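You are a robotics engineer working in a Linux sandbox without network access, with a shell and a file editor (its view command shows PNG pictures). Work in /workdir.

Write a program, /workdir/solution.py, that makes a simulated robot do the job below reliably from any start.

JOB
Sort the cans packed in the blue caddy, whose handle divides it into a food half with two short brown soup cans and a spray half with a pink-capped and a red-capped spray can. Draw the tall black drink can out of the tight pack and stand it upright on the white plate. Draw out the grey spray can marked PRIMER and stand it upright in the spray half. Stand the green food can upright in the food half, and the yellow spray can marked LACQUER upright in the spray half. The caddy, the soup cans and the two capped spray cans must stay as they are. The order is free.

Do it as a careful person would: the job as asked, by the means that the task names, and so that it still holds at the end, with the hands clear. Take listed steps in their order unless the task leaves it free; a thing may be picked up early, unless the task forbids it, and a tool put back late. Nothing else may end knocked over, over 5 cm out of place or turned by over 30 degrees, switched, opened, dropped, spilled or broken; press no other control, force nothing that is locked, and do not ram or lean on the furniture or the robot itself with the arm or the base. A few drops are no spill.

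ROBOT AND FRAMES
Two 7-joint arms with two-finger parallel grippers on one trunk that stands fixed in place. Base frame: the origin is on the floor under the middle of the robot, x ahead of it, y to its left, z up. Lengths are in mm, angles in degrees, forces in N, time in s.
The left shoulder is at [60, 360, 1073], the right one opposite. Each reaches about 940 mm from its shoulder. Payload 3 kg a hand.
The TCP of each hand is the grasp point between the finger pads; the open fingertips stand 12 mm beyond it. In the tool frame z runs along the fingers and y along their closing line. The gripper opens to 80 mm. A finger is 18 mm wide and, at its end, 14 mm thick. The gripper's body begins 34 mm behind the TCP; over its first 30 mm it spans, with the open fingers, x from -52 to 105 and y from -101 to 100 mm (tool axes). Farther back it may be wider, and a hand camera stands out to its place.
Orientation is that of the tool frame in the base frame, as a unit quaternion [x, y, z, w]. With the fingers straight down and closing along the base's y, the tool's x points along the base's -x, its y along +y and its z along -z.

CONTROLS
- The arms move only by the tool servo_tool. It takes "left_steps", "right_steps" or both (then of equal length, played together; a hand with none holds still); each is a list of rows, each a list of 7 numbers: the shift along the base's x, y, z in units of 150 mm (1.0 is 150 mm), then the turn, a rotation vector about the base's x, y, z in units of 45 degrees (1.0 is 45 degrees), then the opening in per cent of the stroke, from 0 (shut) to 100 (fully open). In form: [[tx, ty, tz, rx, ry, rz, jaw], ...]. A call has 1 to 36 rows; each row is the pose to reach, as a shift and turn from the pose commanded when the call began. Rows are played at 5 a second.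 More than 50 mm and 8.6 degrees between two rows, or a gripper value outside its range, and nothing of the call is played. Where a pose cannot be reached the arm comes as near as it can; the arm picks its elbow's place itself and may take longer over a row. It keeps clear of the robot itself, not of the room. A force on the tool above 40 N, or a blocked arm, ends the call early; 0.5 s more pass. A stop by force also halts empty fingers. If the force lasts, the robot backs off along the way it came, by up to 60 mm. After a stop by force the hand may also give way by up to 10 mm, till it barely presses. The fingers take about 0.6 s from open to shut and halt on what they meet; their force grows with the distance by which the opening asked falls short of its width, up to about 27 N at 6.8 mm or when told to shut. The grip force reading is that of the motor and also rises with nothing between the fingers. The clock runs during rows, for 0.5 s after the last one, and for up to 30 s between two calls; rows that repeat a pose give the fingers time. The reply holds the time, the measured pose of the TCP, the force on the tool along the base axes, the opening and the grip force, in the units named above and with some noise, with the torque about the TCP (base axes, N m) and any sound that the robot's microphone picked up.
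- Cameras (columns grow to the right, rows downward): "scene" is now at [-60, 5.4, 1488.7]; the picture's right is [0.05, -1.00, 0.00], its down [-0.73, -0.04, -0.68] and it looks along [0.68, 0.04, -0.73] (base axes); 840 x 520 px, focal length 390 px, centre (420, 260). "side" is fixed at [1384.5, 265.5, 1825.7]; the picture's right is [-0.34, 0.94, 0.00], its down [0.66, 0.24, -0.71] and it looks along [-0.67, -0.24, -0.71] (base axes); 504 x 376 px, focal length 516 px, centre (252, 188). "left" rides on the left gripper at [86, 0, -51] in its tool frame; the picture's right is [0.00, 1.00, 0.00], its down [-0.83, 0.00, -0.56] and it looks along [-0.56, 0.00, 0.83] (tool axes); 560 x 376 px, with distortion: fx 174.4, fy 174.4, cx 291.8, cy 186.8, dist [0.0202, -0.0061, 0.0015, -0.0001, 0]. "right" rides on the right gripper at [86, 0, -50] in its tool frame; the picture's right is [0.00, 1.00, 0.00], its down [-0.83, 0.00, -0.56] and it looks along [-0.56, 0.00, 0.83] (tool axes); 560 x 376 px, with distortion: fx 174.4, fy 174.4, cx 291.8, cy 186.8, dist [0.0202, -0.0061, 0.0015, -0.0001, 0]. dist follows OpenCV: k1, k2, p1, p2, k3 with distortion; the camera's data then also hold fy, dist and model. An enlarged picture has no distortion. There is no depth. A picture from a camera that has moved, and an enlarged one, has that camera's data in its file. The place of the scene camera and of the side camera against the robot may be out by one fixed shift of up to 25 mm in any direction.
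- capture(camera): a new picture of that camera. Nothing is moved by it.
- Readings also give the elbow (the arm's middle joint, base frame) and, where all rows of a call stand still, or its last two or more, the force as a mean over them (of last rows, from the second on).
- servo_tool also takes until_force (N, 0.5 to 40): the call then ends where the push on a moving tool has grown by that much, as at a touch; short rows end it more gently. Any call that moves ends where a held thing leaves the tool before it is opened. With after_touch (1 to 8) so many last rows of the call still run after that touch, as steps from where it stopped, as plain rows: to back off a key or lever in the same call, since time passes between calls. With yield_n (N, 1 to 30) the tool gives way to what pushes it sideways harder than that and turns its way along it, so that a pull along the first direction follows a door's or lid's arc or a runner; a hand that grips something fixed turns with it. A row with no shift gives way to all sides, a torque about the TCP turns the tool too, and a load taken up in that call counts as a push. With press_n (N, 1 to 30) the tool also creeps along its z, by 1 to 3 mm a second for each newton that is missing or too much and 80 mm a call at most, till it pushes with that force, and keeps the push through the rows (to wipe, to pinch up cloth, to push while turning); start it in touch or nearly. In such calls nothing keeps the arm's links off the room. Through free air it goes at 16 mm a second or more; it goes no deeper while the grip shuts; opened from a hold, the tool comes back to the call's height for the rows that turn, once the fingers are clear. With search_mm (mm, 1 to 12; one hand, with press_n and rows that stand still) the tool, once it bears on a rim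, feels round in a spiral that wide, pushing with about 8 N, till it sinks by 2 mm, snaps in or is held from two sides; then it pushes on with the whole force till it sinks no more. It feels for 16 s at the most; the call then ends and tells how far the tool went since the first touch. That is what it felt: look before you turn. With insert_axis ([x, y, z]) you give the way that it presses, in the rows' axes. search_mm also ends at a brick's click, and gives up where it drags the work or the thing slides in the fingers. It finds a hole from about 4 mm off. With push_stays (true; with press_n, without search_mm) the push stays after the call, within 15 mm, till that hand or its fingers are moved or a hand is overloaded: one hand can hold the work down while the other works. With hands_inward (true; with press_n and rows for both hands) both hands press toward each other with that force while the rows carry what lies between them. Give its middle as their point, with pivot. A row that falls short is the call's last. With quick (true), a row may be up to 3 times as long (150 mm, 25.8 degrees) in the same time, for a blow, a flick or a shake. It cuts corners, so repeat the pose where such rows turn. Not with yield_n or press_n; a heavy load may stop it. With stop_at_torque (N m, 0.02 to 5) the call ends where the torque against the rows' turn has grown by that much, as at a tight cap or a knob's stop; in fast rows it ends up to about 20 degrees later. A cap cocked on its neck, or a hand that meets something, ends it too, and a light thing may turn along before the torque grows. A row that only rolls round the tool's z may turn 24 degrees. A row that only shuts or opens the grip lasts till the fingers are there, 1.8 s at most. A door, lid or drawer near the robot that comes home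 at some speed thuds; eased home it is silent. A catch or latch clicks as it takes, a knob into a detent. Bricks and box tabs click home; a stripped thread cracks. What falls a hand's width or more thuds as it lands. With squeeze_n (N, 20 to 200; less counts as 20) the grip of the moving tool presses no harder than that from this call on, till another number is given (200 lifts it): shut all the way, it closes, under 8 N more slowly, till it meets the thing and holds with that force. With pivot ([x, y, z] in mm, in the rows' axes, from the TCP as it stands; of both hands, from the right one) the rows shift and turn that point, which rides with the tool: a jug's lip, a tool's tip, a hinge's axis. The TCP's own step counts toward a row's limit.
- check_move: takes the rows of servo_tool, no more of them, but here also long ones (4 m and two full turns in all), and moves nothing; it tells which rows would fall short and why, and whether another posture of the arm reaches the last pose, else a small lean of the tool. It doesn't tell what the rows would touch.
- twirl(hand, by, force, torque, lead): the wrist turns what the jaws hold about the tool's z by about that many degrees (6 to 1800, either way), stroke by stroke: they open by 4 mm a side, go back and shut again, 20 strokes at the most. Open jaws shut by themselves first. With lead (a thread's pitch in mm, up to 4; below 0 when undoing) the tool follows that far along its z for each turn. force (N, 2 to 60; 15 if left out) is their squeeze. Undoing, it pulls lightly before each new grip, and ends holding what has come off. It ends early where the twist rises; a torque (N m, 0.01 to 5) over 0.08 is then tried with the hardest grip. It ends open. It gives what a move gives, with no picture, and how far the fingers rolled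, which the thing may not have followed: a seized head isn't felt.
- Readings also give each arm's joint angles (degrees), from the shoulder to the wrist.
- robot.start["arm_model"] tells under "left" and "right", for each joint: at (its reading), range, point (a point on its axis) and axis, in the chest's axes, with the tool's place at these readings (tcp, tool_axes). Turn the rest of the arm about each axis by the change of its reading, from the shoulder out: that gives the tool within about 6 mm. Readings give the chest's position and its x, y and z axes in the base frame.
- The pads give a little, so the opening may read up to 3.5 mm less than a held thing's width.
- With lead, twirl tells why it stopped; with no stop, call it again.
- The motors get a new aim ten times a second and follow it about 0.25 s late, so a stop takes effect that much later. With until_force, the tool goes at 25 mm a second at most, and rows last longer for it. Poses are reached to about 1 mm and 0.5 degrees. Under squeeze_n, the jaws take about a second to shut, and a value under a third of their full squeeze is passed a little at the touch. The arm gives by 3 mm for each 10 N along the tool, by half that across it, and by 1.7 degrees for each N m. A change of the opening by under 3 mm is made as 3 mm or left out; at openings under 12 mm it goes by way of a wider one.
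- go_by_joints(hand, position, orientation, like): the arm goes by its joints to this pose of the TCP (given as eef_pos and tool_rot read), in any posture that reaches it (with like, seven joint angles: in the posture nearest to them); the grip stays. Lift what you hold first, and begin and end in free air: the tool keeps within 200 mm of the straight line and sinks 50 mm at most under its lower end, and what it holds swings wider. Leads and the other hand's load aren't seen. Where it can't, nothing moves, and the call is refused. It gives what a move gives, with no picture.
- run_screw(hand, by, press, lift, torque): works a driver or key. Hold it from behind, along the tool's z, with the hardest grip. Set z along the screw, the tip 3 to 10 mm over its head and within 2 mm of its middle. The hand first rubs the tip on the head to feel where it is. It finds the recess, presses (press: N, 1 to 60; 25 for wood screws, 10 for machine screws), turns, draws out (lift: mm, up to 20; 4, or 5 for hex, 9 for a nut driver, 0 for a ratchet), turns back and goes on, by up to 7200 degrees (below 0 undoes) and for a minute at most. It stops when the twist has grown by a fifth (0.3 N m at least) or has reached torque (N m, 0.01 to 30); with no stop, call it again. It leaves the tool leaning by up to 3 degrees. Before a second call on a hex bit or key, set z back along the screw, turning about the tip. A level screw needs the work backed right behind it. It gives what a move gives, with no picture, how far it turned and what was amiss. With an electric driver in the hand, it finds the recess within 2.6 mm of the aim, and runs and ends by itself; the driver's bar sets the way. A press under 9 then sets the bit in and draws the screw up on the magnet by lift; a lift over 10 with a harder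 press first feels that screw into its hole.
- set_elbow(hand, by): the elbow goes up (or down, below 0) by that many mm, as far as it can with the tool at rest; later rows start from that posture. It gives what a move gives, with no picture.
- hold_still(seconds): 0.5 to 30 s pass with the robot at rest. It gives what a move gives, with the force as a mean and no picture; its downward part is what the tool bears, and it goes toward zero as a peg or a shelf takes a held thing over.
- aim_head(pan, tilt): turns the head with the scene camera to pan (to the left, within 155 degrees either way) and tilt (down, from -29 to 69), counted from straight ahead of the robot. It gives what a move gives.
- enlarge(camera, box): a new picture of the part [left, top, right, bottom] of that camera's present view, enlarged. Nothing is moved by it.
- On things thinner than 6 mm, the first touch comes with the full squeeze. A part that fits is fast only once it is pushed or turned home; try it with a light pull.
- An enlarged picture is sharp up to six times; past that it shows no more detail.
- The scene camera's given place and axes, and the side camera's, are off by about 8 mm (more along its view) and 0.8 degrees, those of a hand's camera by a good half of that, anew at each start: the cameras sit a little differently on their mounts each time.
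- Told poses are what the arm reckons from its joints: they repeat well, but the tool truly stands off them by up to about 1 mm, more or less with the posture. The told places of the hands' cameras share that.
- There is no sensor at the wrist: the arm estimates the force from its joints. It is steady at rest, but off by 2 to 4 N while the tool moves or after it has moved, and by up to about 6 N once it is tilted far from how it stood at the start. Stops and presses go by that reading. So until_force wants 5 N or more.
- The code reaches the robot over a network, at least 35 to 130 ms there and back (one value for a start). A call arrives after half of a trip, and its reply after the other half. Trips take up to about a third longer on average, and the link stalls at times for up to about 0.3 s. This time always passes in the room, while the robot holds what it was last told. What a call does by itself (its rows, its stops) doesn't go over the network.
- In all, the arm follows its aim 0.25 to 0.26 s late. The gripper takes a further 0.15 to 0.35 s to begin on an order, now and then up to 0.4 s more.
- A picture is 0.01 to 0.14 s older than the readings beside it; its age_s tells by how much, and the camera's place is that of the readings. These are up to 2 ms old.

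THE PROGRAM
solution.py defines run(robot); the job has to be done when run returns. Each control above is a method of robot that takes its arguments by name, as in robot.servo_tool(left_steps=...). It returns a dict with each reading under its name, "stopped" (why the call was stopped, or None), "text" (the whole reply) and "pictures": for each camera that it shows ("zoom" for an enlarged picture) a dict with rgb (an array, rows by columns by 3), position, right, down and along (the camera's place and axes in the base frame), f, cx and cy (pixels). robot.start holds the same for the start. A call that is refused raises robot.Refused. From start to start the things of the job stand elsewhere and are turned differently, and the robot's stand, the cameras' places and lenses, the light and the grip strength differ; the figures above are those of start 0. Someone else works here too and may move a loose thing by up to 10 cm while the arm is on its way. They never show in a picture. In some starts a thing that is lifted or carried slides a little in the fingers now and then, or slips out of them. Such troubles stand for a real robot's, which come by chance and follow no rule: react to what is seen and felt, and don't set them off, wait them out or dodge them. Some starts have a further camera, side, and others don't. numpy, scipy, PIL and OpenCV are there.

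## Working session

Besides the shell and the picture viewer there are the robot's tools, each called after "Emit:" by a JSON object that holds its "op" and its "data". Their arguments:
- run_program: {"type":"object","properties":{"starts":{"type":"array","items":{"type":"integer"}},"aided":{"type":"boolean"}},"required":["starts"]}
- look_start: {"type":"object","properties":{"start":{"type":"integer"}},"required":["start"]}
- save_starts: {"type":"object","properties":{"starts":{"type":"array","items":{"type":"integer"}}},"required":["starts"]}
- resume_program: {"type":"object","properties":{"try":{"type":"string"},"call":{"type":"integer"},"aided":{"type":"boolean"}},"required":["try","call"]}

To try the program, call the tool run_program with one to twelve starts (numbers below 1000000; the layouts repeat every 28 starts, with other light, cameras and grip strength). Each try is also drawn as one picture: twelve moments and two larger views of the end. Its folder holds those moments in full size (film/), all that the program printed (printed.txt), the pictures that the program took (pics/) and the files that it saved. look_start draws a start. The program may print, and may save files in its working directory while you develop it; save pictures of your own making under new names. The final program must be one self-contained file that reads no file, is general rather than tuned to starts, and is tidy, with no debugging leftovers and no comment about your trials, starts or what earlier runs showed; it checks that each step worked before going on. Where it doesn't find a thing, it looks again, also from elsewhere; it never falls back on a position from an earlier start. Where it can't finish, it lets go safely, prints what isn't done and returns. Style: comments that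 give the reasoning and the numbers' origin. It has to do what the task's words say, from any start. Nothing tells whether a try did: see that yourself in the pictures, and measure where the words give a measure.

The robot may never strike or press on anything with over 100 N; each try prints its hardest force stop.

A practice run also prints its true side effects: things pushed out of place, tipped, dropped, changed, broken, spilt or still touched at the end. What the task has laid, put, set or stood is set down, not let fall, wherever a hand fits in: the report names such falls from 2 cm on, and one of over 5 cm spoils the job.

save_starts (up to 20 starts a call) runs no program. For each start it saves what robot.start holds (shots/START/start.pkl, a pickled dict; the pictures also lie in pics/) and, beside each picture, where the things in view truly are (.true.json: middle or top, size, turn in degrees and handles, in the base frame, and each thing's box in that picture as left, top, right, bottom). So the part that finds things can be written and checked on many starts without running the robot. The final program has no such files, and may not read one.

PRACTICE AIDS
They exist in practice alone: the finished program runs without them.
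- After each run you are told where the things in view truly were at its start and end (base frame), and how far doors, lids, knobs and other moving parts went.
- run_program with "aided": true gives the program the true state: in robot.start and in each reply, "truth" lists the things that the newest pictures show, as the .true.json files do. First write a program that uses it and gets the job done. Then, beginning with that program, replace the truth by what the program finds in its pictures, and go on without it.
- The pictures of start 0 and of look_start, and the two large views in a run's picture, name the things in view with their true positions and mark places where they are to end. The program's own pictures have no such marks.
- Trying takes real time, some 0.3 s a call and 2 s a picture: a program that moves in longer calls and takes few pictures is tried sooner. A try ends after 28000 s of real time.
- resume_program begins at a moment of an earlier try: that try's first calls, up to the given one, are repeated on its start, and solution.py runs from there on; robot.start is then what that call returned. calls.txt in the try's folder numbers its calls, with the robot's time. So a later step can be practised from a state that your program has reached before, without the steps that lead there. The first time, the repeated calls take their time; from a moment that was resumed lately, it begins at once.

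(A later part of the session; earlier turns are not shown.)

```bash
cd /workdir; ls; ls fin; wc -l fin/main.py fin/debug.py; sed -n 1,330p fin/main.py
```

```text
dev
dev2
fin
mont.py
pics
runs
shots
solution.py
start0
summ.py
v
debug.py
lg.py
main.py
mock.py
t_old.py
 1055 fin/main.py
   43 fin/debug.py
 1098 total
"""Sort the cans of the blue caddy.

Lengths are in mm, angles in degrees. All measuring is done with the two hand
cameras: each is first aligned on its own fingers, then outline models of the
things are fitted to its pictures.

The order follows from the room there is. The spray half can be reached from the
side only at its free end, where the handle slopes down. So the lacquer goes in
there and is shifted along from above, and the primer follows it. With the primer
and the drink gone, the food half has room for the green can and the fingers.
"""
from contextlib import suppress
from itertools import product
from typing import NamedTuple

import cv2
import numpy as np
from scipy.spatial.transform import Rotation

UP = np.array([0.0, 0.0, 1.0])


class Trouble(Exception):
    """A step did not go as planned; the caller lets go, looks again and starts it anew."""


def unit(v):
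    return v / (np.linalg.norm(v, axis=-1, keepdims=True) + 1e-9)


def apart(a, b):
    """Distance in the level plane."""
    return np.linalg.norm((a - b)[..., :2], axis=-1)


def about_z(degrees):
    return Rotation.from_rotvec(np.multiply.outer(degrees, UP), degrees=True).as_matrix()


def grid(*ranges):
    return np.array(list(product(*ranges)), float)


def span(half, step):
    return np.arange(-half, half + step / 2, step)


def circle(radius, height, count=20):
    angles = np.linspace(0, 2 * np.pi, count, endpoint=False)
    return np.column_stack([radius * np.cos(angles), radius * np.sin(angles), np.full(count, height)])


def along_lines(lines, count):
    """Evenly spread points on straight lines, and the direction of the line at each."""
    lines = np.asarray(lines, float)
    run = lines[:, 1] - lines[:, 0]
    points = lines[:, :1] + ((np.arange(count) + 0.5) / count)[:, None] * run[:, None]
    return points.reshape(-1, 3), np.repeat(unit(run), count, axis=0)


def climb(score, start, steps, rounds=4):
    """Pattern search: go to the best neighbour till none is better, then halve the steps."""
    best = np.array(start, float)
    moves = grid(*[(0, -s, s) if s else (0,) for s in steps])
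    for _ in range(rounds):
        for _ in range(6):
            scores = score(best + moves)
            best = best + moves[scores.argmax()]
            if scores.argmax() == 0:
                break
        moves /= 2
    return best, scores.max()


def best_of(score, candidates, keep):
    """The candidates that score highest; taken in batches to bound the memory."""
    batches = np.array_split(candidates, len(candidates) // 2000 + 1)
    scores = np.concatenate([score(batch) for batch in batches])
    return candidates[np.argsort(-scores)[:keep]]


# ---------------------------------------------------------------- the things

class Shape:
    """A round thing, described by (radius, height) pairs from its foot up.

    profile: the solid, for clearances.
    limbs:   stretches of the profile whose outline shows, each with a number of samples.
    rings:   (radius, height, slope) of circular edges; slope is how fast the face
             above narrows: 0 for a printed edge, FLAT for a rim seen all round.
    paints:  (radius, height, slope, colour) of bands that tell it from its like.
    """

    def __init__(self, profile, limbs, rings, paints):
        self.profile = np.array(profile, float)
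        self.radius = self.profile[0, 0]
        self.limbs = np.array([(r0 + t * (r1 - r0), h0 + t * (h1 - h0), (r0 - r1) / (h1 - h0), side)
                               for (r0, h0), (r1, h1), count in limbs
                               for t in (np.arange(count) + 0.5) / count
                               for side in (-1, 1)]).reshape(-1, 4)
        self.rings = self._circles(rings, 11)
        self.paints = [(self._circles([band[:3]], 24), band[3]) for band in paints]

    @staticmethod
    def _circles(circles, step):
        return np.array([(r, h, slope, np.radians(angle)) for r, h, slope in circles
                         for angle in span(176 if slope else 66, step * (1 if r > 15 else 3))])

    def distance(self, points):
        """Distance of points, counted from the foot, to the solid; negative inside."""
        flat = np.stack([np.hypot(points[..., 0], points[..., 1]), points[..., 2]], -1)
        nearest = np.inf
        for a, b in zip(self.profile, self.profile[1:]):
            along = np.clip((flat - a) @ (b - a) / ((b - a) @ (b - a)), 0, 1)
            nearest = np.minimum(nearest, np.linalg.norm(flat - a - along[..., None] * (b - a), axis=-1))
        inside = flat[..., 0] < np.interp(flat[..., 1], self.profile[:-1, 1], self.profile[:-1, 0], right=0)
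        return np.where(inside, -nearest, nearest)


FLAT = 1e3
# Sizes and label heights, as measured on the things.
SPRAY_CAN = dict(profile=[(32, 0), (32, 160.2), (19.5, 179), (8.5, 184), (8.5, 200.5), (0, 200.5)],
                 limbs=[((32, 95), (32, 158), 9), ((32, 160.2), (19.5, 179), 3), ((8.3, 189), (8.3, 199), 2)],
                 rings=[(32, 151.3, 0), (31.8, 160, 0.665), (7.8, 199.8, FLAT)])
FOOD_CAN = dict(profile=[(37.5, 0), (37.5, 110), (0, 110)],
                limbs=[((36.8, 50), (36.8, 102), 6)], rings=[(37.7, 109.3, FLAT)])
SOUP = Shape(**FOOD_CAN, paints=[(20, 108, FLAT, 'pale')])
SHAPES = {
    'lacquer': Shape(**SPRAY_CAN, paints=[(32, 143, 0, 'yellow'), (32, 130, 0, 'yellow'), (24, 172, 0.665, 'pale')]),
    'primer': Shape(**SPRAY_CAN, paints=[(32, 143, 0, 'pale'), (32, 130, 0, 'pale'), (24, 172, 0.665, 'pale')]),
    'drink can': Shape([(33, 0), (33, 151), (28, 160), (28, 166), (0, 166)],
                       [((33, 95), (33, 150), 7)], [(33, 143.3, 0), (27.2, 165.5, FLAT)],
                       [(33, 135, 0, 'dark'), (33, 120, 0, 'dark'), (15, 164, FLAT, 'pale')]),
    'green can': Shape(**FOOD_CAN, paints=[(37, 98, 0, 'green'), (37, 60, 0, 'green'), (20, 108, FLAT, 'pale')]),
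    'soup can': SOUP,
    'other soup can': SOUP,
    'red cap': Shape([(33, 0), (33, 177), (0, 177)], [((33, 135), (33, 172), 4)], [(31, 174, FLAT)],
                     [(24, 177, FLAT, 'red')]),
    # The pink-capped can leans a little, so its solid is taken wider than its cap.
    'pink cap': Shape([(32, 0), (32, 221), (0, 221)], [((28.5, 175), (28.5, 212), 4)], [(26, 217, FLAT)],
                      [(20, 220, FLAT, 'pink')]),
    'plate': Shape([(100, 0), (100, 20), (0, 20)], [], [(100, 19.5, FLAT)],
                   [(85, 17, FLAT, 'pale'), (60, 8, FLAT, 'pale')]),
}
PACKED = ('red cap', 'pink cap', 'primer', 'drink can', 'soup can', 'other soup can')
LOOSE = ('lacquer', 'green can', 'plate')
PLATE_WELL = 6

# The caddy, as measured on it, in its own frame: the origin is on the worktop under
# its middle, x runs across the divider, away from the robot, and y along it.
RIM_X, RIM_Y, RIM_Z = 130, 180, 118.5
FLOOR_X, FLOOR_Y, FLOOR_Z = 108.5, 158, 4


def rim_lines(outward, height):
    """The four straight stretches of the caddy's rim, so far out from its outer edge."""
    x, y = RIM_X + outward, RIM_Y + outward
    return ([[(s * x, 30 - y, height), (s * x, y - 30, height)] for s in (-1, 1)]
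            + [[(30 - x, s * y, height), (x - 30, s * y, height)] for s in (-1, 1)])


# The rim and the handle's top and slopes are rounded: middle lines and radii of these bars.
HANDLE = [[(0, 0, 205), (0, s * 95, 205)] for s in (-1, 1)] + [[(0, s * 170, 114.5), (0, s * 115, 182)] for s in (-1, 1)]
BARS = along_lines(rim_lines(-3.5, 116) + HANDLE, 12)
BAR_RADII = np.repeat([3, 6], 48)[:, None]
ON_CADDY = along_lines(rim_lines(-12, 114) + HANDLE, 5)[0]
OFF_CADDY = along_lines(rim_lines(20, 116), 6)[0]


def caddy_distance(points):
    """Distance of points in the caddy's frame to its walls and its divider; negative inside."""
    x, y, z = abs(points[..., 0]), abs(points[..., 1]), points[..., 2]
    flare = np.clip((z - FLOOR_Z) / (RIM_Z - FLOOR_Z), 0, 1)

    def both(a, b):
        return np.where((a > 0) & (b > 0), np.hypot(a, b), np.maximum(a, b))

    def outside(half_x, half_y, corner=25):
        return both(x - half_x + corner, y - half_y + corner) - corner

    # The walls lean out by 14 mm inside and, with the rim, by 16 mm outside.
    wall = np.maximum(-outside(FLOOR_X + 14 * flare, FLOOR_Y + 14 * flare),
                      outside(RIM_X - 16 * (1 - flare), RIM_Y - 16 * (1 - flare)))
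    # The divider is 14 mm thick and 211 mm high, and falls to the rim at 51 degrees.
    edge = np.maximum.reduce([z - 211.5, 0.631 * (z - 211.5) + 0.776 * (y - 101.6), y - 177])
    return np.minimum(both(wall, z - RIM_Z), both(edge, x - 7))


# ---------------------------------------------------------------- the hand

def tool_axes(yaw, pitch):
    """Fingers that point along `yaw`, `pitch` below level, and close along a level line."""
    return Rotation.from_euler('yz', [90 + pitch, yaw], degrees=True).as_matrix()


def frame_points(x, y, z, step=10):
    """Points round the rectangle x[0]..x[1], y[0]..y[1] in the plane z."""
    xs, ys = (np.linspace(a, b, int(np.ceil((b - a) / step)) + 1) for a, b in (x, y))
    return np.vstack([grid(xs, y, [z]), grid(x, ys, [z])])


# Cuts through the gripper in tool axes, as measured on it. A finger: (z, inner and
# outer face counted from its pad, half width). The body: (z, half in x, half in y).
FINGER_CUTS = [(11.7, 0, 13.3, 9), (3, 0, 13.3, 9), (-6, 0, 13.3, 9),
               (-14, 9, 18, 10), (-23, 11, 24, 10.5), (-34, 11, 24, 10.5)]
BODY_CUTS = [(-34, 4, 94), (-34, 15, 94), (-38, 17, 98), (-48, 19, 101), (-60, 21, 101),
             (-75, 22, 101), (-90, 24, 101), (-105, 27, 101), (-125, 30, 92)]
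CAMERA_BOX = grid(*[span(12, 8)] * 3) @ Rotation.from_euler('y', 34, degrees=True).as_matrix() + [91, 0, -65]
BODY = np.vstack([frame_points((-x, x), (-y, y), z) for z, x, y in BODY_CUTS]
                 + [circle(r, z) for r, z in ((44, -110), (46, -135), (48, -160), (52, -185), (55, -210))]
                 + [frame_points((-52, -31), (-15, 15), z) for z in (-45, -65, -85)]
                 + [CAMERA_BOX, np.linspace([22, 0, -95], [80, 0, -67], 8)])
WRIST, WRIST_RADIUS = 210, 130      # behind the TCP; the last link swings 88 mm wide round it

# Edges of an open finger that face the hand's camera. Each is ordered so that the
# white plastic lies on the same side.
FINGER_EDGES = np.array([
    [(8.75, 49.4, 10.6), (8.75, 54.5, 10.6)], [(8.75, 54.5, 10.3), (8.75, 54.6, -5.2)],
    [(8.75, 56.2, -5.4), (10.5, 65.7, -22.45)], [(-10, 56.8, -21), (-8.75, 47.9, -5.4)],
    [(-8.75, 47.9, -5.4), (8.75, 48.3, -5.1)], [(8.75, 49.6, -5.1), (8.75, 49.4, 10.6)]])


def finger_cuts(width):
    """For each of the two fingers, the points of its cuts at this opening."""
    return [[frame_points((-half, half), (width / 2 + inner, width / 2 + outer), z) * [1, side, 1]
             for z, inner, outer, half in FINGER_CUTS] for side in (-1, 1)]


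class Grip(NamedTuple):
    """A way to hold a can: the fingers aim at its axis at `height`, `beyond` the TCP."""
    height: float
    beyond: float
    pitch: float
    opening: float      # on the way in
    release: float      # on the way out
    behind: float       # how far short of the can the hand stands to look at it

    def pose(self, foot, yaw, back=0):
        axes = tool_axes(yaw, self.pitch)
        return foot + self.height * UP - (self.beyond + back) * axes[:, 2], axes


# A spray can's shoulder lies 40 mm under its button, and the palm 46 mm behind the
# fingertips. From above, the fingers thus get only 4 mm of the can's side (PINCH); at 45
# degrees they get 17 mm while the palm clears the button and the camera clears the rim.
# The narrow openings are for the pack and for the gap between the handle and the rim.
SPRAY_GRIP = Grip(152, 5, 45, 76.5, 72, 70)
PINCH = Grip(156.5, 12, 85, 80, 72, 0)
DRINK_GRIP = Grip(143, 4, 60, 80, 80, 70)
FOOD_GRIP = Grip(92, 3, 85, 80, 80, 70)


# ---------------------------------------------------------------- pictures

# Hue (degrees), saturation and value ranges, wide enough for a colour cast and for shade.
COLOURS = {'blue': ((200, 245), (0.4, 1), (0.08, 1)), 'yellow': ((25, 60), (0.55, 1), (0.15, 1)),
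           'green': ((75, 155), (0.3, 1), (0.12, 1)), 'red': ((340, 375), (0.6, 1), (0.15, 1)),
           'pink': ((305, 360), (0.2, 0.62), (0.25, 1)), 'pale': ((0, 360), (0, 0.28), (0.25, 1)),
           'dark': ((0, 360), (0, 1), (0, 0.27))}


class View:
    """A picture, where its camera stood, and what can be read off at any point in space."""

    def __init__(self, picture, tool=None):
        self.rgb = picture['rgb'].astype(np.float32)
        self.tool = tool
        self.eye = np.array(picture['position'], float)
        self.axes = np.column_stack([picture['right'], picture['down'], picture['along']])
        self.focal = np.array([picture['f'], picture.get('fy', picture['f'])])
        self.centre = np.array([picture['cx'], picture['cy']]) - 0.5
        self.dist = picture.get('dist', np.zeros(5))
        self.open = np.ones(self.rgb.shape[:2], np.float32)     # 0 where the hand hides the room
        self.maps = {}

    def mount(self, eye, axes, width):
        """Place a hand's camera by its pose in tool axes, and blank out the fingers and the palm."""
        tcp, tool = self.tool
        self.eye, self.axes = tcp + tool @ eye, tool @ axes
        for cuts in finger_cuts(width):
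            for pair in zip(cuts, cuts[1:]):
                pixels = self.project(np.vstack(pair) @ tool.T + tcp).round().astype(np.int32)
                cv2.fillConvexPoly(self.open, cv2.convexHull(pixels), 0)
        self.open[int(self.project(tcp + tool @ [15, 0, -33])[1]):] = 0
        self.open = cv2.erode(self.open, np.ones((7, 7)), borderValue=0)

    def pixels(self, local):
        """Pixels of points in the camera's axes; those behind it or far aside land outside."""
        depth = np.maximum(local[..., 2], 1e-3)
        x, y = np.clip(local[..., 0] / depth, -2, 2), np.clip(local[..., 1] / depth, -2, 2)
        k1, k2, p1, p2, k3 = self.dist
        rr = x * x + y * y
        radial = 1 + rr * (k1 + rr * (k2 + rr * k3))
        lens = np.stack([x * radial + 2 * p1 * x * y + p2 * (rr + 2 * x * x),
                         y * radial + 2 * p2 * x * y + p1 * (rr + 2 * y * y)], -1)
        return lens * self.focal + self.centre

    def project(self, points):
        return self.pixels((points - self.eye) @ self.axes)

    @staticmethod
    def sample(image, pixels):
        return cv2.remap(image, pixels.astype(np.float32), None, cv2.INTER_LINEAR)

    def slopes(self):
        smooth = cv2.GaussianBlur(self.rgb, (0, 0), 0.7)
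        return cv2.Sobel(smooth, -1, 1, 0) / 8, cv2.Sobel(smooth, -1, 0, 1) / 8

    def edge_map(self, blur):
        """Edges as vectors at twice their angle: so light-to-dark and dark-to-light agree,
        and texture without a direction sums to nothing. Strong edges level off at 1."""
        if blur not in self.maps:
            gx, gy = self.slopes()
            field = np.dstack([(gx * gx - gy * gy).mean(-1), (2 * gx * gy).mean(-1)])
            strength = np.sqrt(np.linalg.norm(field, axis=-1, keepdims=True))
            field /= (strength + 1e-3) * (strength + 6)
            self.maps[blur] = cv2.GaussianBlur(field, (0, 0), blur) if blur else field
        return self.maps[blur]

    def colour_map(self, colour):
        if colour not in self.maps:
            hsv = cv2.cvtColor(cv2.GaussianBlur(self.rgb / 255, (0, 0), 0.8), cv2.COLOR_RGB2HSV)
            (h0, h1), (s0, s1), (v0, v1) = COLOURS[colour]
            hue, sat, val = cv2.split(hsv)
            inside = ((hue - h0) % 360 <= h1 - h0) & (sat >= s0) & (sat <= s1) & (val >= v0) & (val <= v1 + 1e-3)
            self.maps[colour] = cv2.GaussianBlur(inside.astype(np.float32), (0, 0), 1.5)
        return self.maps[colour]

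    def edges_at(self, points, directions, blur):
        """How well an edge runs through each point in its direction, and whether it is in view."""
```

```bash
cd /workdir; sed -n 330,700p fin/main.py
```

```text
        """How well an edge runs through each point in its direction, and whether it is in view."""
        pixels = self.project(points)
        dx, dy = np.moveaxis(unit(self.project(points + directions) - pixels), -1, 0)
        field = self.sample(self.edge_map(blur), pixels)
        return field[..., 0] * (dy * dy - dx * dx) - field[..., 1] * 2 * dx * dy, self.sample(self.open, pixels)

    def colour_at(self, points, colour):
        pixels = self.project(points)
        return self.sample(self.colour_map(colour), pixels), self.sample(self.open, pixels)


def share(readings, least):
    """Mean of (value, weight) readings for each candidate. Fewer than `least` points
    count as that many, so that a thing that is hardly in view cannot score."""
    total = sum((value * weight).sum(-1) for value, weight in readings)
    return total / np.maximum(sum(weight.sum(-1) for _, weight in readings), least)


class Sight:
    """Candidate places of an upright round thing, as one camera sees them."""

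    def __init__(self, view, feet):
        self.feet = feet[:, None]
        self.eye_height = view.eye[2] - self.feet[..., 2]
        self.eye_range = apart(view.eye, self.feet) + 1e-6
        self.near = unit((view.eye - self.feet) * [1, 1, 0])

    def _horizon(self, radius, height, slope):
        """Cosine of the angle round the axis up to which a face is turned to the camera."""
        return (radius - slope * (self.eye_height - height)) / self.eye_range

    def _at(self, radius, height, angle):
        out = np.cos(angle)[..., None] * self.near + np.sin(angle)[..., None] * np.cross(UP, self.near)
        return self.feet + radius[:, None] * out + height[:, None] * UP, out

    def circles(self, table):
        """Points, their directions, and whether they face the camera."""
        radius, height, slope, angle = table.T
        points, out = self._at(radius, height, angle)
        faces = np.cos(angle) > np.minimum(self._horizon(radius, height, slope), radius / self.eye_range) + 0.1
        return points, np.cross(UP, out), faces

    def outline(self, shape):
        radius, height, slope, side = shape.limbs.T
        horizon = self._horizon(radius, height, slope)
        points, out = self._at(radius, height, side * np.arccos(np.clip(horizon, -1, 1)))
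        limbs = points, UP - slope[:, None] * out, abs(horizon) < 0.8
        return [np.concatenate(pair, axis=1) for pair in zip(limbs, self.circles(shape.rings))]


def edge_score(shape, views, feet, blur=0):
    readings = []
    for view in views:
        points, directions, faces = Sight(view, feet).outline(shape)
        value, weight = view.edges_at(points, directions, blur)
        readings.append((value, weight * faces))
    return share(readings, 20 * len(views))


def paint_score(shape, views, feet):
    scores = []
    for table, colour in shape.paints:
        readings = []
        for view in views:
            points, _, faces = Sight(view, feet).circles(table)
            value, weight = view.colour_at(points, colour)
            readings.append((value, weight * faces))
        scores.append(share(readings, 2 * len(views)))
    return np.mean(scores, axis=0)


def likeness(shape, views, feet, blur=0):
    """Outline and colour together; the outline weighs more, as colours have lookalikes."""
    return edge_score(shape, views, feet, blur) + 0.4 * paint_score(shape, views, feet)


def search(shape, views, feet):
    """The best of the given places of the foot, refined, and its likeness."""
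    starts = best_of(lambda f: likeness(shape, views, f, blur=1.5), feet, 8)
    fits = np.array([climb(lambda f: edge_score(shape, views, f), start, (1.5, 1.5, 0), 3)[0] for start in starts])
    scores = likeness(shape, views, fits)
    return fits[scores.argmax()], scores.max()


def label_print(shape, view, foot):
    """The top 100 mm of a can's near side, unrolled, as a unit vector of its steps in
    brightness. Steps of the logarithm hardly change with the light."""
    heights = shape.profile[1, 1] + np.arange(-90, 11)
    table = grid([shape.radius], heights, [0], np.radians(span(36, 4)))
    points = Sight(view, foot[None]).circles(table)[0].reshape(len(heights), -1, 3)
    strip = cv2.GaussianBlur(np.log(view.sample(view.rgb, view.project(points)) + 20), (0, 0), 1)
    return unit(np.tanh(8 * np.diff(strip, axis=0)).ravel())


def align_on_fingers(views):
    """The true place and axes of a hand's camera in tool axes.

    The open fingers stand still in the pictures while the room moves, so the median
    over a few pictures leaves their edges alone.
    """
    view = views[0]
    tcp, tool = view.tool
    eye, axes = (view.eye - tcp) @ tool, tool.T @ view.axes
    slope = np.median([np.dstack([g.mean(-1) for g in v.slopes()]) for v in views], axis=0)
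    slope /= np.linalg.norm(slope, axis=-1, keepdims=True) + 15
    edges = np.concatenate([FINGER_EDGES, FINGER_EDGES[:, ::-1] * [1, -1, 1]])
    points, directions = along_lines((edges - eye) @ axes, 6)

    def score(errors, image):
        roll = about_z(errors[:, 3])
        pixels = view.pixels((points - errors[:, None, :3]) @ roll)
        run = unit(view.pixels((points + directions - errors[:, None, :3]) @ roll) - pixels)
        across = view.sample(image, pixels)
        return (across[..., 1] * run[..., 0] - across[..., 0] * run[..., 1]).mean(-1)

    # The mount is told to about 4 mm, less well along the view; the range is three times that.
    rough = cv2.GaussianBlur(slope, (0, 0), 1.5)
    start = best_of(lambda e: score(e, rough), grid(span(12, 1.5), span(12, 1.5), span(20, 2), [0]), 1)[0]
    error, _ = climb(lambda e: score(e, slope), start, (0.8, 0.8, 0.8, 0.4))
    return eye + axes @ error[:3], axes @ about_z(error[3])


def on_caddy(poses, points):
    """Points of the caddy's frame in the base frame, for each caddy pose (x, y, z, yaw)."""
    return points @ about_z(-poses[:, 3]) + poses[:, None, :3]


def find_caddy_roughly(views):
    """The pose, anywhere within the arms' reach, that is blue inside the rim and not outside."""
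    def score(poses):
        on, off = on_caddy(poses, ON_CADDY), on_caddy(poses, OFF_CADDY)
        return (share([view.colour_at(on, 'blue') for view in views], 20 * len(views))
                - share([view.colour_at(off, 'blue') for view in views], 1))

    everywhere = grid(range(400, 951, 20), range(-500, 501, 20), range(680, 1001, 30), (-25, 0, 25))
    fits = [climb(score, start, (10, 10, 15, 8), 3) for start in best_of(score, everywhere, 8)]
    return max(fits, key=lambda fit: fit[1])


def fit_caddy(views, near):
    """The pose at which the upper outlines of the rim and the handle lie on edges."""
    def score(poses, blur):
        points, directions = on_caddy(poses, BARS[0]), BARS[1] @ about_z(-poses[:, 3])
        readings = []
        for view in views:
            aside = unit(np.cross(directions, points - view.eye))
            readings.append(view.edges_at(points + aside * np.sign(aside[..., 2:]) * BAR_RADII, directions, blur))
        return share(readings, 32 * len(views))

    around = near + grid(span(16, 4), span(16, 4), span(20, 4), span(4, 2))
    fits = [climb(lambda p: score(p, 0), start, (1.5, 1.5, 1.5, 0.5))
            for start in best_of(lambda p: score(p, 1.5), around, 6)]
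    return max(fits, key=lambda fit: fit[1])


# ---------------------------------------------------------------- what is known

# A thing in plain view has a likeness near 1; clutter stays at about half of that. The
# plate needs more, as any pale face earns the 0.4 for its colour.
SEEN, PLATE_SEEN = 0.58, 0.88


class Scene:
    """The caddy's pose and the feet of the things, as last seen."""

    def __init__(self, caddy):
        self.caddy = caddy
        self.feet = {}
        self.wall = -np.inf     # the caddy frame's y up to which the room is known to be free

    def to_base(self, points):
        return np.asarray(points) @ about_z(-self.caddy[3]) + self.caddy[:3]

    def to_caddy(self, points):
        return (points - self.caddy[:3]) @ about_z(self.caddy[3])

    def above(self, point, height):
        return np.array([*point[:2], self.caddy[2] + height])

    def inside(self, points):
        return (abs(self.to_caddy(points)[..., :2]) < [RIM_X, RIM_Y]).all(-1)

    def standing(self, name, points):
        """The points brought down to what the thing would stand on there."""
        height = np.where(self.inside(points), FLOOR_Z, 0)
        if name != 'plate' and 'plate' in self.feet:
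            height = np.where(apart(points, self.feet['plate']) < 60, PLATE_WELL, height)
        return np.concatenate([points[..., :2], self.caddy[2] + height[..., None]], -1)

    def room_for(self, name, feet):
        """The gap that the thing would keep to the other cans. Only the plate may lie under one."""
        gaps = [apart(feet, foot) - SHAPES[name].radius - SHAPES[other].radius
                for other, foot in self.feet.items() if other != name and 'plate' not in (name, other)]
        return np.min(gaps + [np.full(feet.shape[:-1], np.inf)], axis=0)

    def locate(self, name, views, places):
        """Search the pictures for a thing at those of the places that are free, and note it if seen."""
        feet = self.standing(name, places)
        feet = feet[self.room_for(name, feet) > -10]
        if len(feet) == 0:
            return False
        foot, score = search(SHAPES[name], views, feet)
        seen = score > (PLATE_SEEN if name == 'plate' else SEEN)
        if seen:
            self.feet[name] = foot
        return seen

    def follow(self, name, views, reach):
        return self.locate(name, views, self.feet[name] + grid(span(reach, 3), span(reach, 3), [0]))

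    def distance(self, points, skip):
        """Distance of points to the nearest obstacle other than the thing `skip`."""
        local = self.to_caddy(points)
        return np.minimum.reduce(
            [caddy_distance(local), local[..., 2], local[..., 1] - self.wall]
            + [SHAPES[name].distance(points - foot) for name, foot in self.feet.items() if name != skip])

    def clearance(self, name, grip, yaw):
        """How near the open hand comes to anything else on its way in to a can."""
        hand = np.vstack([BODY, *sum(finger_cuts(grip.opening), [])])
        poses = [grip.pose(self.feet[name], yaw, back) for back in (0, 20, 40, 60)]
        tcp, axes = poses[-1]
        wrist = self.to_caddy(tcp - WRIST * axes[:, 2])[1] - WRIST_RADIUS - self.wall
        return min(wrist, self.distance(np.array([hand @ axes.T + tcp for tcp, axes in poses]), name).min())

    def route(self, name, start, goal):
        """The lowest of the straight and the two square ways for a can: its corner and its height.

        The foot keeps 25 mm over everything, which allows for a slide in the fingers.
        """
        a, b = self.to_caddy(start), self.to_caddy(goal)
        base = np.vstack([circle(SHAPES[name].radius * part, 0) for part in (0.5, 1)])
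        routes = []
        for corner in self.to_base([(a + b) / 2, (a[0], b[1], 0), (b[0], a[1], 0)]):
            way = np.vstack([np.linspace(start, corner, 25), np.linspace(corner, goal, 25)])
            swept = (way * [1, 1, 0])[:, None] + base
            routes += [(corner, height) for height in range(50, 260, 10)
                       if self.distance(swept + (self.caddy[2] + height - 17) * UP, name).min() >= 8][:1]
        if not routes:
            raise Trouble(f'there is no clear way for the {name}')
        return min(routes, key=lambda route: route[1])


# ---------------------------------------------------------------- the arms

class Link:
    """The robot, and its latest readings."""

    def __init__(self, robot):
        self.robot, self.readings = robot, robot.start

    def call(self, control, **arguments):
        try:
            reply = getattr(self.robot, control)(**arguments)
        except self.robot.Refused as refusal:
            raise Trouble(f'{control} was refused: {refusal}') from refusal
        if 'left_eef_pos' in reply:
            self.readings = reply
        return reply


class Arm:
    """One arm with its gripper and camera. A pose is (TCP, tool axes as columns)."""

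    def __init__(self, link, side):
        self.link, self.side = link, side
        self.opening = 80       # as asked; it goes with every row
        self.camera = None      # its place and axes in tool axes
        self.load = None

    @property
    def pose(self):
        readings = self.link.readings
        return (np.array(readings[f'{self.side}_eef_pos']),
                Rotation.from_quat(readings[f'{self.side}_tool_rot']).as_matrix())

    @property
    def width(self):
        return self.link.readings[f'{self.side}_gripper_width']

    def _way_to(self, pose):
        tcp, axes = self.pose
        return pose[0] - tcp, Rotation.from_matrix(pose[1] @ axes.T).as_rotvec(degrees=True)

    def _steps(self, ways):
        rows = [[*(shift / 150).tolist(), *(turn / 45).tolist(), self.opening / 0.8] for shift, turn in ways]
        return {f'{self.side}_steps': rows}

    def _play(self, ways, **options):
        """Play rows. Tells whether the touch that was asked for ended them; any other stop is trouble."""
        stopped = self.link.call('servo_tool', **self._steps(ways), **options)['stopped']
        if not stopped:
            return False
        if 'as was asked' in stopped:
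            return True
        if self.load and 'left the tool' in stopped:
            self.load.lost = True
        raise Trouble(stopped)

    def _travel(self, pose, step, **options):
        """Go straight, at most `step` mm and 8 degrees a row, in as many calls as that takes."""
        def rows_needed(shift, turn):
            return int(max(np.linalg.norm(shift) / step, np.linalg.norm(turn) / 8)) + 1

        for _ in range(rows_needed(*self._way_to(pose)) // 35 + 1):
            shift, turn = self._way_to(pose)
            count = rows_needed(shift, turn)
            parts = np.arange(1, min(count, 36) + 1) / count
            if self._play([(shift * part, turn * part) for part in parts], **options):
                return True
        return False

    def move(self, pose, step=45, within=3):
        """Go to a pose and check the arrival; `within` is in mm and in degrees."""
        for _ in range(2):
            self._travel(pose, step)
            if max(map(np.linalg.norm, self._way_to(pose))) <= within:
                return
        raise Trouble(f'the {self.side} arm fell short of a pose')

    def feel(self, pose, force):
        """Creep towards a pose, at 20 mm a second, and tell whether the hand met something."""
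        return self._travel(pose, 4, until_force=force)

    def set_opening(self, opening):
        self.opening = opening
        self._play([(np.zeros(3), np.zeros(3))] * 4)

    def reaches(self, poses):
        ways = [self._way_to(pose) for pose in poses]
        return 'fall short' not in self.link.call('check_move', **self._steps(ways))['text']

    def raise_elbow(self):
        """Turning the hand swings the elbow outward, towards the pillar; up, it is clear of it."""
        with suppress(Trouble):     # it may be up already
            self.link.call('set_elbow', hand=self.side, by=300)

    def look(self):
        view = View(self.link.call('capture', camera=self.side)['pictures'][self.side], self.pose)
        if self.camera:
            view.mount(*self.camera, self.width)
        return view

    def align(self, views):
        """Find the camera's true mount from its first pictures, and correct these."""
        self.camera = align_on_fingers(views)
        for view in views:
            view.mount(*self.camera, self.width)


class Load:
    """A can in the fingers."""

    def __init__(self, arm, name, grip, yaw):
        self.arm, self.name, self.grip, self.yaw = arm, name, grip, yaw
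        self.slide = 0          # how far it has sunk in the fingers
        self.lost = False
        self.trail = []         # the poses that lead back to where it stood
        self.label = label_print(SHAPES[name], arm.look(), self.foot)

    @property
    def foot(self):
        tcp, axes = self.arm.pose
        return tcp + self.grip.beyond * axes[:, 2] - (self.grip.height + self.slide) * UP

    @property
    def firm(self):
        """Whether the pads are on its full width; they give by about 1 mm."""
        return abs(self.arm.width + 0.7 - 2 * SHAPES[self.name].radius) < 2

    def pose(self, foot):
```

```bash
cd /workdir; sed -n 700,1060p fin/main.py
```

```text
    def pose(self, foot):
        return self.grip.pose(foot + self.slide * UP, self.yaw)

    def measure_slide(self):
        """Compare the label with how it lay in the picture when the fingers closed."""
        view, foot = self.arm.look(), self.foot + self.slide * UP
        slides = np.arange(-3, 29)
        matches = [label_print(SHAPES[self.name], view, foot - s * UP) @ self.label for s in slides]
        self.slide = max(0, slides[np.argmax(matches)])

    def carry_to(self, foot, yaw, step=25):
        self.trail.append(self.arm.pose)
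        self.yaw = yaw
        self.arm.move(self.pose(foot), step)


# ---------------------------------------------------------------- the job

FREE = 300      # over the worktop: at this height the hand clears the tallest can by 40 mm
PARKS = {'left': (320, 360, 1250), 'right': (320, -360, 1250)}      # just in front of the shoulders
# Where each hand surveys from: (x, y, z) in the caddy's frame, yaw and pitch. The left
# one sees into the caddy, the right one the worktop beside it. The first place of
# each is also its gate between the work and its park, well clear of the pillar.
TOURS = {'left': [((-40, 60, 360), 0, 90), ((-20, 0, 340), -70, 90), ((-60, -120, 340), -30, 80), ((40, -20, 330), 0, 90)],
         'right': [((-100, -290, 360), 0, 85), ((-20, -300, 340), -60, 90), ((0, -250, 330), 0, 90), ((-20, -220, 340), 80, 90)]}
# At the spray half's free end, 5 mm from the far wall and 12 mm from the end wall: only
# there does the hand's body get past the handle's slope.
END_SLOT = (FLOOR_X - 37.5, 44 - FLOOR_Y, FLOOR_Z)
GOALS = {'lacquer': 'in the spray half', 'primer': 'in the spray half',
         'drink can': 'on the plate', 'green can': 'in the food half'}
ATTEMPTS = 5


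class Job:
    def __init__(self, robot):
        self.link = Link(robot)
        self.left, self.right = Arm(self.link, 'left'), Arm(self.link, 'right')
        self.busy = None        # the arm that is out of its park
        self.scene = None
        self.done = set()       # the cans that were seen standing at their goals

    # -------- free air

    def station(self, place, yaw, pitch):
        return self.scene.to_base(place), tool_axes(yaw + self.scene.caddy[3], pitch)

    def withdraw(self):
        """Rise to the free height. Straight up is always clear; once over the cans, the hand
        also turns back to where the arm has the most reach."""
        tcp, axes = self.busy.pose
        yaw, pitch = np.degrees([np.arctan2(-axes[0, 1], axes[1, 1]), np.arcsin(min(1, -axes[2, 2]))])
        height = tcp[2] - self.scene.caddy[2]
        if height < 230:
            self.busy.move((self.scene.above(tcp, 235), axes), step=18, within=10)
        if height < FREE - 15:
            self.busy.move((self.scene.above(tcp, FREE), tool_axes(min(yaw, 50), min(pitch, 70))), 30, within=15)

    def park(self):
        if self.busy:
            self.withdraw()
            self.busy.move(self.station(*TOURS[self.busy.side][0]), within=30)
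            self.busy.move((np.array(PARKS[self.busy.side]), tool_axes(0, 90)), within=30)
            self.busy = None

    def use(self, arm):
        """One arm works at a time, as both need the same air."""
        if arm is not self.busy:
            self.park()
            self.busy = arm
            arm.move(self.station(*TOURS[arm.side][0]), within=30)
        self.withdraw()

    # -------- looking

    def find_caddy(self):
        """Park both hands by way of free air, up, back and then aside, and look for the caddy."""
        for arm in (self.left, self.right):
            (x, y, _), (park_x, _, park_z) = arm.pose[0], PARKS[arm.side]
            for place in ((x, y, park_z), (park_x, y, park_z)):
                arm.move((np.array(place), tool_axes(0, 90)), within=50)
        for inward, pitch in ((0, 90), (35, 75), (-20, 75)):
            views = []
            for arm, yaw in ((self.left, -inward), (self.right, inward)):
                arm.move((np.array(PARKS[arm.side]), tool_axes(yaw, pitch)), within=50)
                views.append(arm.look())
            views.append(View(self.link.call('capture', camera='scene')['pictures']['scene']))
            caddy, score = find_caddy_roughly(views)
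            if score > 0.3:
                self.scene = Scene(caddy)
                return
        raise Trouble('the caddy is not in sight')

    def tour(self, arm, back=0):
        self.use(arm)
        views = []
        for place, yaw, pitch in TOURS[arm.side]:
            arm.move(self.station(np.add(place, (-back, 0, 0)), yaw, pitch), within=30)
            views.append(arm.look())
        if not arm.camera:
            arm.align(views)
        return views

    def find(self, names, views):
        """Search the whole of the caddy or of the worktop round it for each of these things."""
        places = self.scene.to_base(grid(span(200, 4), span(640, 4), [0]))
        inside = self.scene.inside(places)
        for name in names:
            self.scene.locate(name, views, places[inside == (name in PACKED)])

    def survey(self):
        self.find_caddy()
        scene = self.scene
        left = self.tour(self.left)
        scene.caddy, _ = fit_caddy(left, find_caddy_roughly(left)[0])
        right = self.tour(self.right)
        scene.caddy, score = fit_caddy(left + right, scene.caddy)
        if score < 0.3:
            raise Trouble('the caddy does not fit its model')
        self.find(PACKED, left)
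        self.find(LOOSE, right)
        for arm, back in product((self.right, self.left), (60, 120)):
            missing = [name for name in PACKED + LOOSE if name not in scene.feet]
            if missing:
                self.find(missing, self.tour(arm, back))
        if any(name not in scene.feet for name in PACKED):
            raise Trouble('not all cans in the caddy are in sight')
        # A pillar stands beyond the plate, so the hands keep to the span of the things seen.
        scene.wall = min([scene.to_caddy(foot)[1] - SHAPES[name].radius for name, foot in scene.feet.items()] + [-490])

    def seek(self, name, grip, yaw):
        """Look afresh for a can from just short of its place, and if need be from elsewhere.

        Anything loose may have been moved by 100 mm, so those neighbours are followed, too.
        """
        arm, scene = self.busy, self.scene
        for heading, behind in ((yaw, grip.behind), (yaw / 2, grip.behind + 50), (0, 20)):
            axes = tool_axes(heading, 70)
            arm.move((scene.above(scene.feet[name] - behind * unit(axes[:, 2] * [1, 1, 0]), FREE), axes), within=20)
            views = [arm.look()]
            for other in LOOSE:
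                if other != name and other in scene.feet and not scene.inside(scene.feet[other]):
                    scene.follow(other, views, 120)
            if scene.follow(name, views, 120):
                return
        if not scene.follow(name, self.tour(arm), 300):
            raise Trouble(f'the {name} is not seen standing')

    def at_goal(self, name):
        foot = self.scene.feet[name]
        if name == 'drink can':
            return 'plate' in self.scene.feet and apart(foot, self.scene.feet['plate']) < 30
        like = 'soup can' if name == 'green can' else 'red cap'
        return self.scene.inside(foot) and self.scene.to_caddy(foot)[0] * self.scene.to_caddy(self.scene.feet[like])[0] > 0

    # -------- taking and setting down

    def choose_yaw(self, name, grip, yaws, preferred):
        """The reachable heading with the most room, up to 15 mm; of equals, the most convenient."""
        rooms = {yaw: self.scene.clearance(name, grip, yaw) for yaw in yaws}
        ranked = sorted(rooms, key=lambda yaw: 0.02 * abs(yaw - preferred) - min(rooms[yaw], 15))
        foot = self.scene.feet[name]
        for yaw in ranked[:24]:
            # The model is good to about 2 mm, and a brush that slight moves nothing.
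            if rooms[yaw] > -2 and self.busy.reaches([grip.pose(foot, yaw, 60), grip.pose(foot, yaw)]):
                return yaw
        raise Trouble(f'there is no clear grip on the {name}')

    def take(self, arm, name, grip, yaws, preferred):
        """Close the fingers on a can, checking at each stage that it still stands where it did."""
        scene = self.scene
        self.use(arm)
        arm.opening = grip.opening
        self.seek(name, grip, preferred)
        yaw = self.choose_yaw(name, grip, yaws, preferred)
        planned = scene.feet[name]
        before = grip.pose(planned, yaw, 60)
        for pose in ((scene.above(before[0], FREE), tool_axes(yaw, min(grip.pitch, 70))), before):
            arm.move(pose, step=35, within=10)
            arm.raise_elbow()
            if not scene.follow(name, [arm.look()], 45) or apart(scene.feet[name], planned) > 8:
                raise Trouble(f'the {name} is no longer where it was')
        arm.move(grip.pose(scene.feet[name], yaw, 45), step=15)
        if arm.feel(grip.pose(scene.feet[name], yaw), 6):
            raise Trouble(f'the hand met something on its way to the {name}')
        arm.move(grip.pose(scene.feet[name], yaw), step=4, within=1.5)
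        arm.set_opening(0)
        arm.load = Load(arm, name, grip, yaw)
        if not arm.load.firm:
            raise Trouble(f'the fingers closed to {arm.width:.0f} mm, which is not the {name}')
        return arm.load

    def lift(self, load):
        """Try the grip over the first 20 mm, where a slip does no harm."""
        load.arm.move(load.pose(load.foot + 20 * UP), step=7)
        load.measure_slide()
        if not load.firm or load.slide > 6:
            raise Trouble(f'the {load.name} slid in the fingers')

    def haul(self, load, goal, yaw):
        """Carry a can straight up, as far as it needs, and over to above its goal."""
        scene = self.scene
        corner, height = scene.route(load.name, load.foot, goal)
        if load.foot[2] < scene.caddy[2] + height - 3:
            load.carry_to(scene.above(load.foot, height), load.yaw)
            load.measure_slide()
        for point in (corner, goal):
            load.carry_to(scene.above(point, height), yaw)
        load.arm.raise_elbow()

    def feel_down(self, load):
        """Lower a can till it stands, and tell how far its foot is then over the ground.

        The force estimate wanders by a few newtons, so an early touch is tried again.
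        """
        ground = self.scene.standing(load.name, load.foot)
        gap = np.inf
        for _ in range(4):
            before = gap
            touched = load.arm.feel(load.pose(ground - 8 * UP), 5)
            gap = load.foot[2] - ground[2]
            if not touched or gap < 3 or before - gap < 2:
                break
        return gap

    def set_down(self, load):
        """Stand a can on the ground under it, and let go only if the touch came at that height."""
        ground = self.scene.standing(load.name, load.foot)
        if load.foot[2] > ground[2] + 30:
            load.carry_to(ground + 25 * UP, load.yaw, step=20)
        gap = self.feel_down(load)
        if gap > 5:
            load.measure_slide()
            gap = load.foot[2] - ground[2]
        if gap > 5:
            raise Trouble(f'the {load.name} met something {gap:.0f} mm over the ground')
        self.release(load)
        self.seek(load.name, load.grip, min(load.yaw, 50))

    def release(self, load):
        self.scene.feet[load.name] = self.scene.standing(load.name, load.foot)
        load.arm.load = None
        load.arm.set_opening(load.grip.release)
        self.withdraw()

    def let_go(self):
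        """After trouble: take a held can back the way it came, stand it down and get clear."""
        load = self.busy and self.busy.load
        if load:
            with suppress(Trouble):
                for pose in reversed(load.trail):
                    if not load.lost:
                        load.arm.move(pose, step=20, within=10)
            with suppress(Trouble):
                if not load.lost and load.arm.width > 20:
                    self.feel_down(load)
            self.release(load)
        elif self.busy:
            self.withdraw()

    # -------- the four cans

    def need_room(self, name, foot):
        if self.scene.room_for(name, foot) < 4:
            raise Trouble(f'there is no room for the {name}')

    def shift_along(self, name):
        """Move a spray can from the end slot up to the capped cans, pinched from above.

        The pinch is slight, so the can is lifted by only 10 mm and moved in short
        stretches: should it slip, it is not dragged far enough to tip.
        """
        scene = self.scene
        capped = min(scene.to_caddy(scene.feet[cap])[1] for cap in ('red cap', 'pink cap'))
        # The capped can's radius, half the opening at release, a finger and 3 mm to spare.
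        goal = scene.to_base((END_SLOT[0] - 3, capped - (33 + 36 + 13 + 3), FLOOR_Z))
        self.need_room(name, goal)
        load = self.take(self.left, name, PINCH, [0], 0)
        for foot in np.linspace(scene.feet[name], goal, 5):
            self.left.move(load.pose(foot + 10 * UP), step=7)
            if not load.firm:
                raise Trouble(f'the {name} slipped out of the pinch')
        self.set_down(load)

    def stow_spray_can(self, name):
        scene = self.scene
        slot = scene.to_base(END_SLOT)
        other = 'lacquer' if name == 'primer' else 'primer'
        if other in scene.feet and apart(scene.feet[other], slot) < 70:
            self.shift_along(other)
        self.need_room(name, slot)
        load = self.take(self.right, name, SPRAY_GRIP, range(-30, 91, 2), 35)
        self.lift(load)
        # The hand has to end along the half, but the arm reaches that heading only low down.
        self.haul(load, slot, scene.caddy[3] + 50)
        load.carry_to(slot + 135 * UP, load.yaw)
        load.carry_to(slot + 75 * UP, scene.caddy[3] + 95, step=15)
        self.set_down(load)

    def serve_drink(self, name):
        scene = self.scene
        if 'plate' not in scene.feet:
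            raise Trouble('the plate was not found')
        load = self.take(self.right, name, DRINK_GRIP, range(-20, 61, 2), 25)
        self.lift(load)
        # From 180 mm short of the plate, the camera sees all of it beside the can.
        self.haul(load, np.array([load.foot[0], scene.feet['plate'][1] + 180, load.foot[2]]), 0)
        if not scene.follow('plate', [self.right.look()], 120):
            raise Trouble('the plate is out of sight')
        # Turned by -35 degrees, the hand is narrower towards the pillar than the plate is.
        self.haul(load, scene.feet['plate'], -35)
        self.set_down(load)

    def stow_food_can(self, name):
        scene = self.scene
        middle = scene.to_caddy((scene.feet['soup can'] + scene.feet['other soup can']) / 2)
        # 4 mm out from the middle of the half, which gives the hand more room at the handle.
        slot = scene.to_base((np.copysign(63, middle[0]), middle[1], FLOOR_Z))
        self.need_room(name, slot)
        load = self.take(self.left, name, FOOD_GRIP, range(-100, 61, 4), -40)
        self.lift(load)
        self.haul(load, slot, scene.caddy[3])
        self.set_down(load)

    def sort(self, name, step):
        """Do a step till its can is seen standing at its goal."""
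        if name not in self.scene.feet:
            return
        for _ in range(ATTEMPTS):
            try:
                step(name)
                if self.at_goal(name):
                    self.done.add(name)
                    return
            except Trouble as trouble:
                print(f'{name}: {trouble}')
                self.let_go()

    def work(self):
        self.survey()
        self.sort('lacquer', self.stow_spray_can)
        self.sort('primer', self.stow_spray_can)
        self.sort('drink can', self.serve_drink)
        self.sort('green can', self.stow_food_can)


def run(robot):
    job = Job(robot)
    try:
        job.work()
    except Trouble as trouble:
        print(f'Stopped: {trouble}')
    with suppress(Trouble):
        job.let_go()
        job.park()
    for name, goal in GOALS.items():
        print(f'The {name} stands {goal}.' if name in job.done else f'Not done: the {name} does not stand {goal}.')
```

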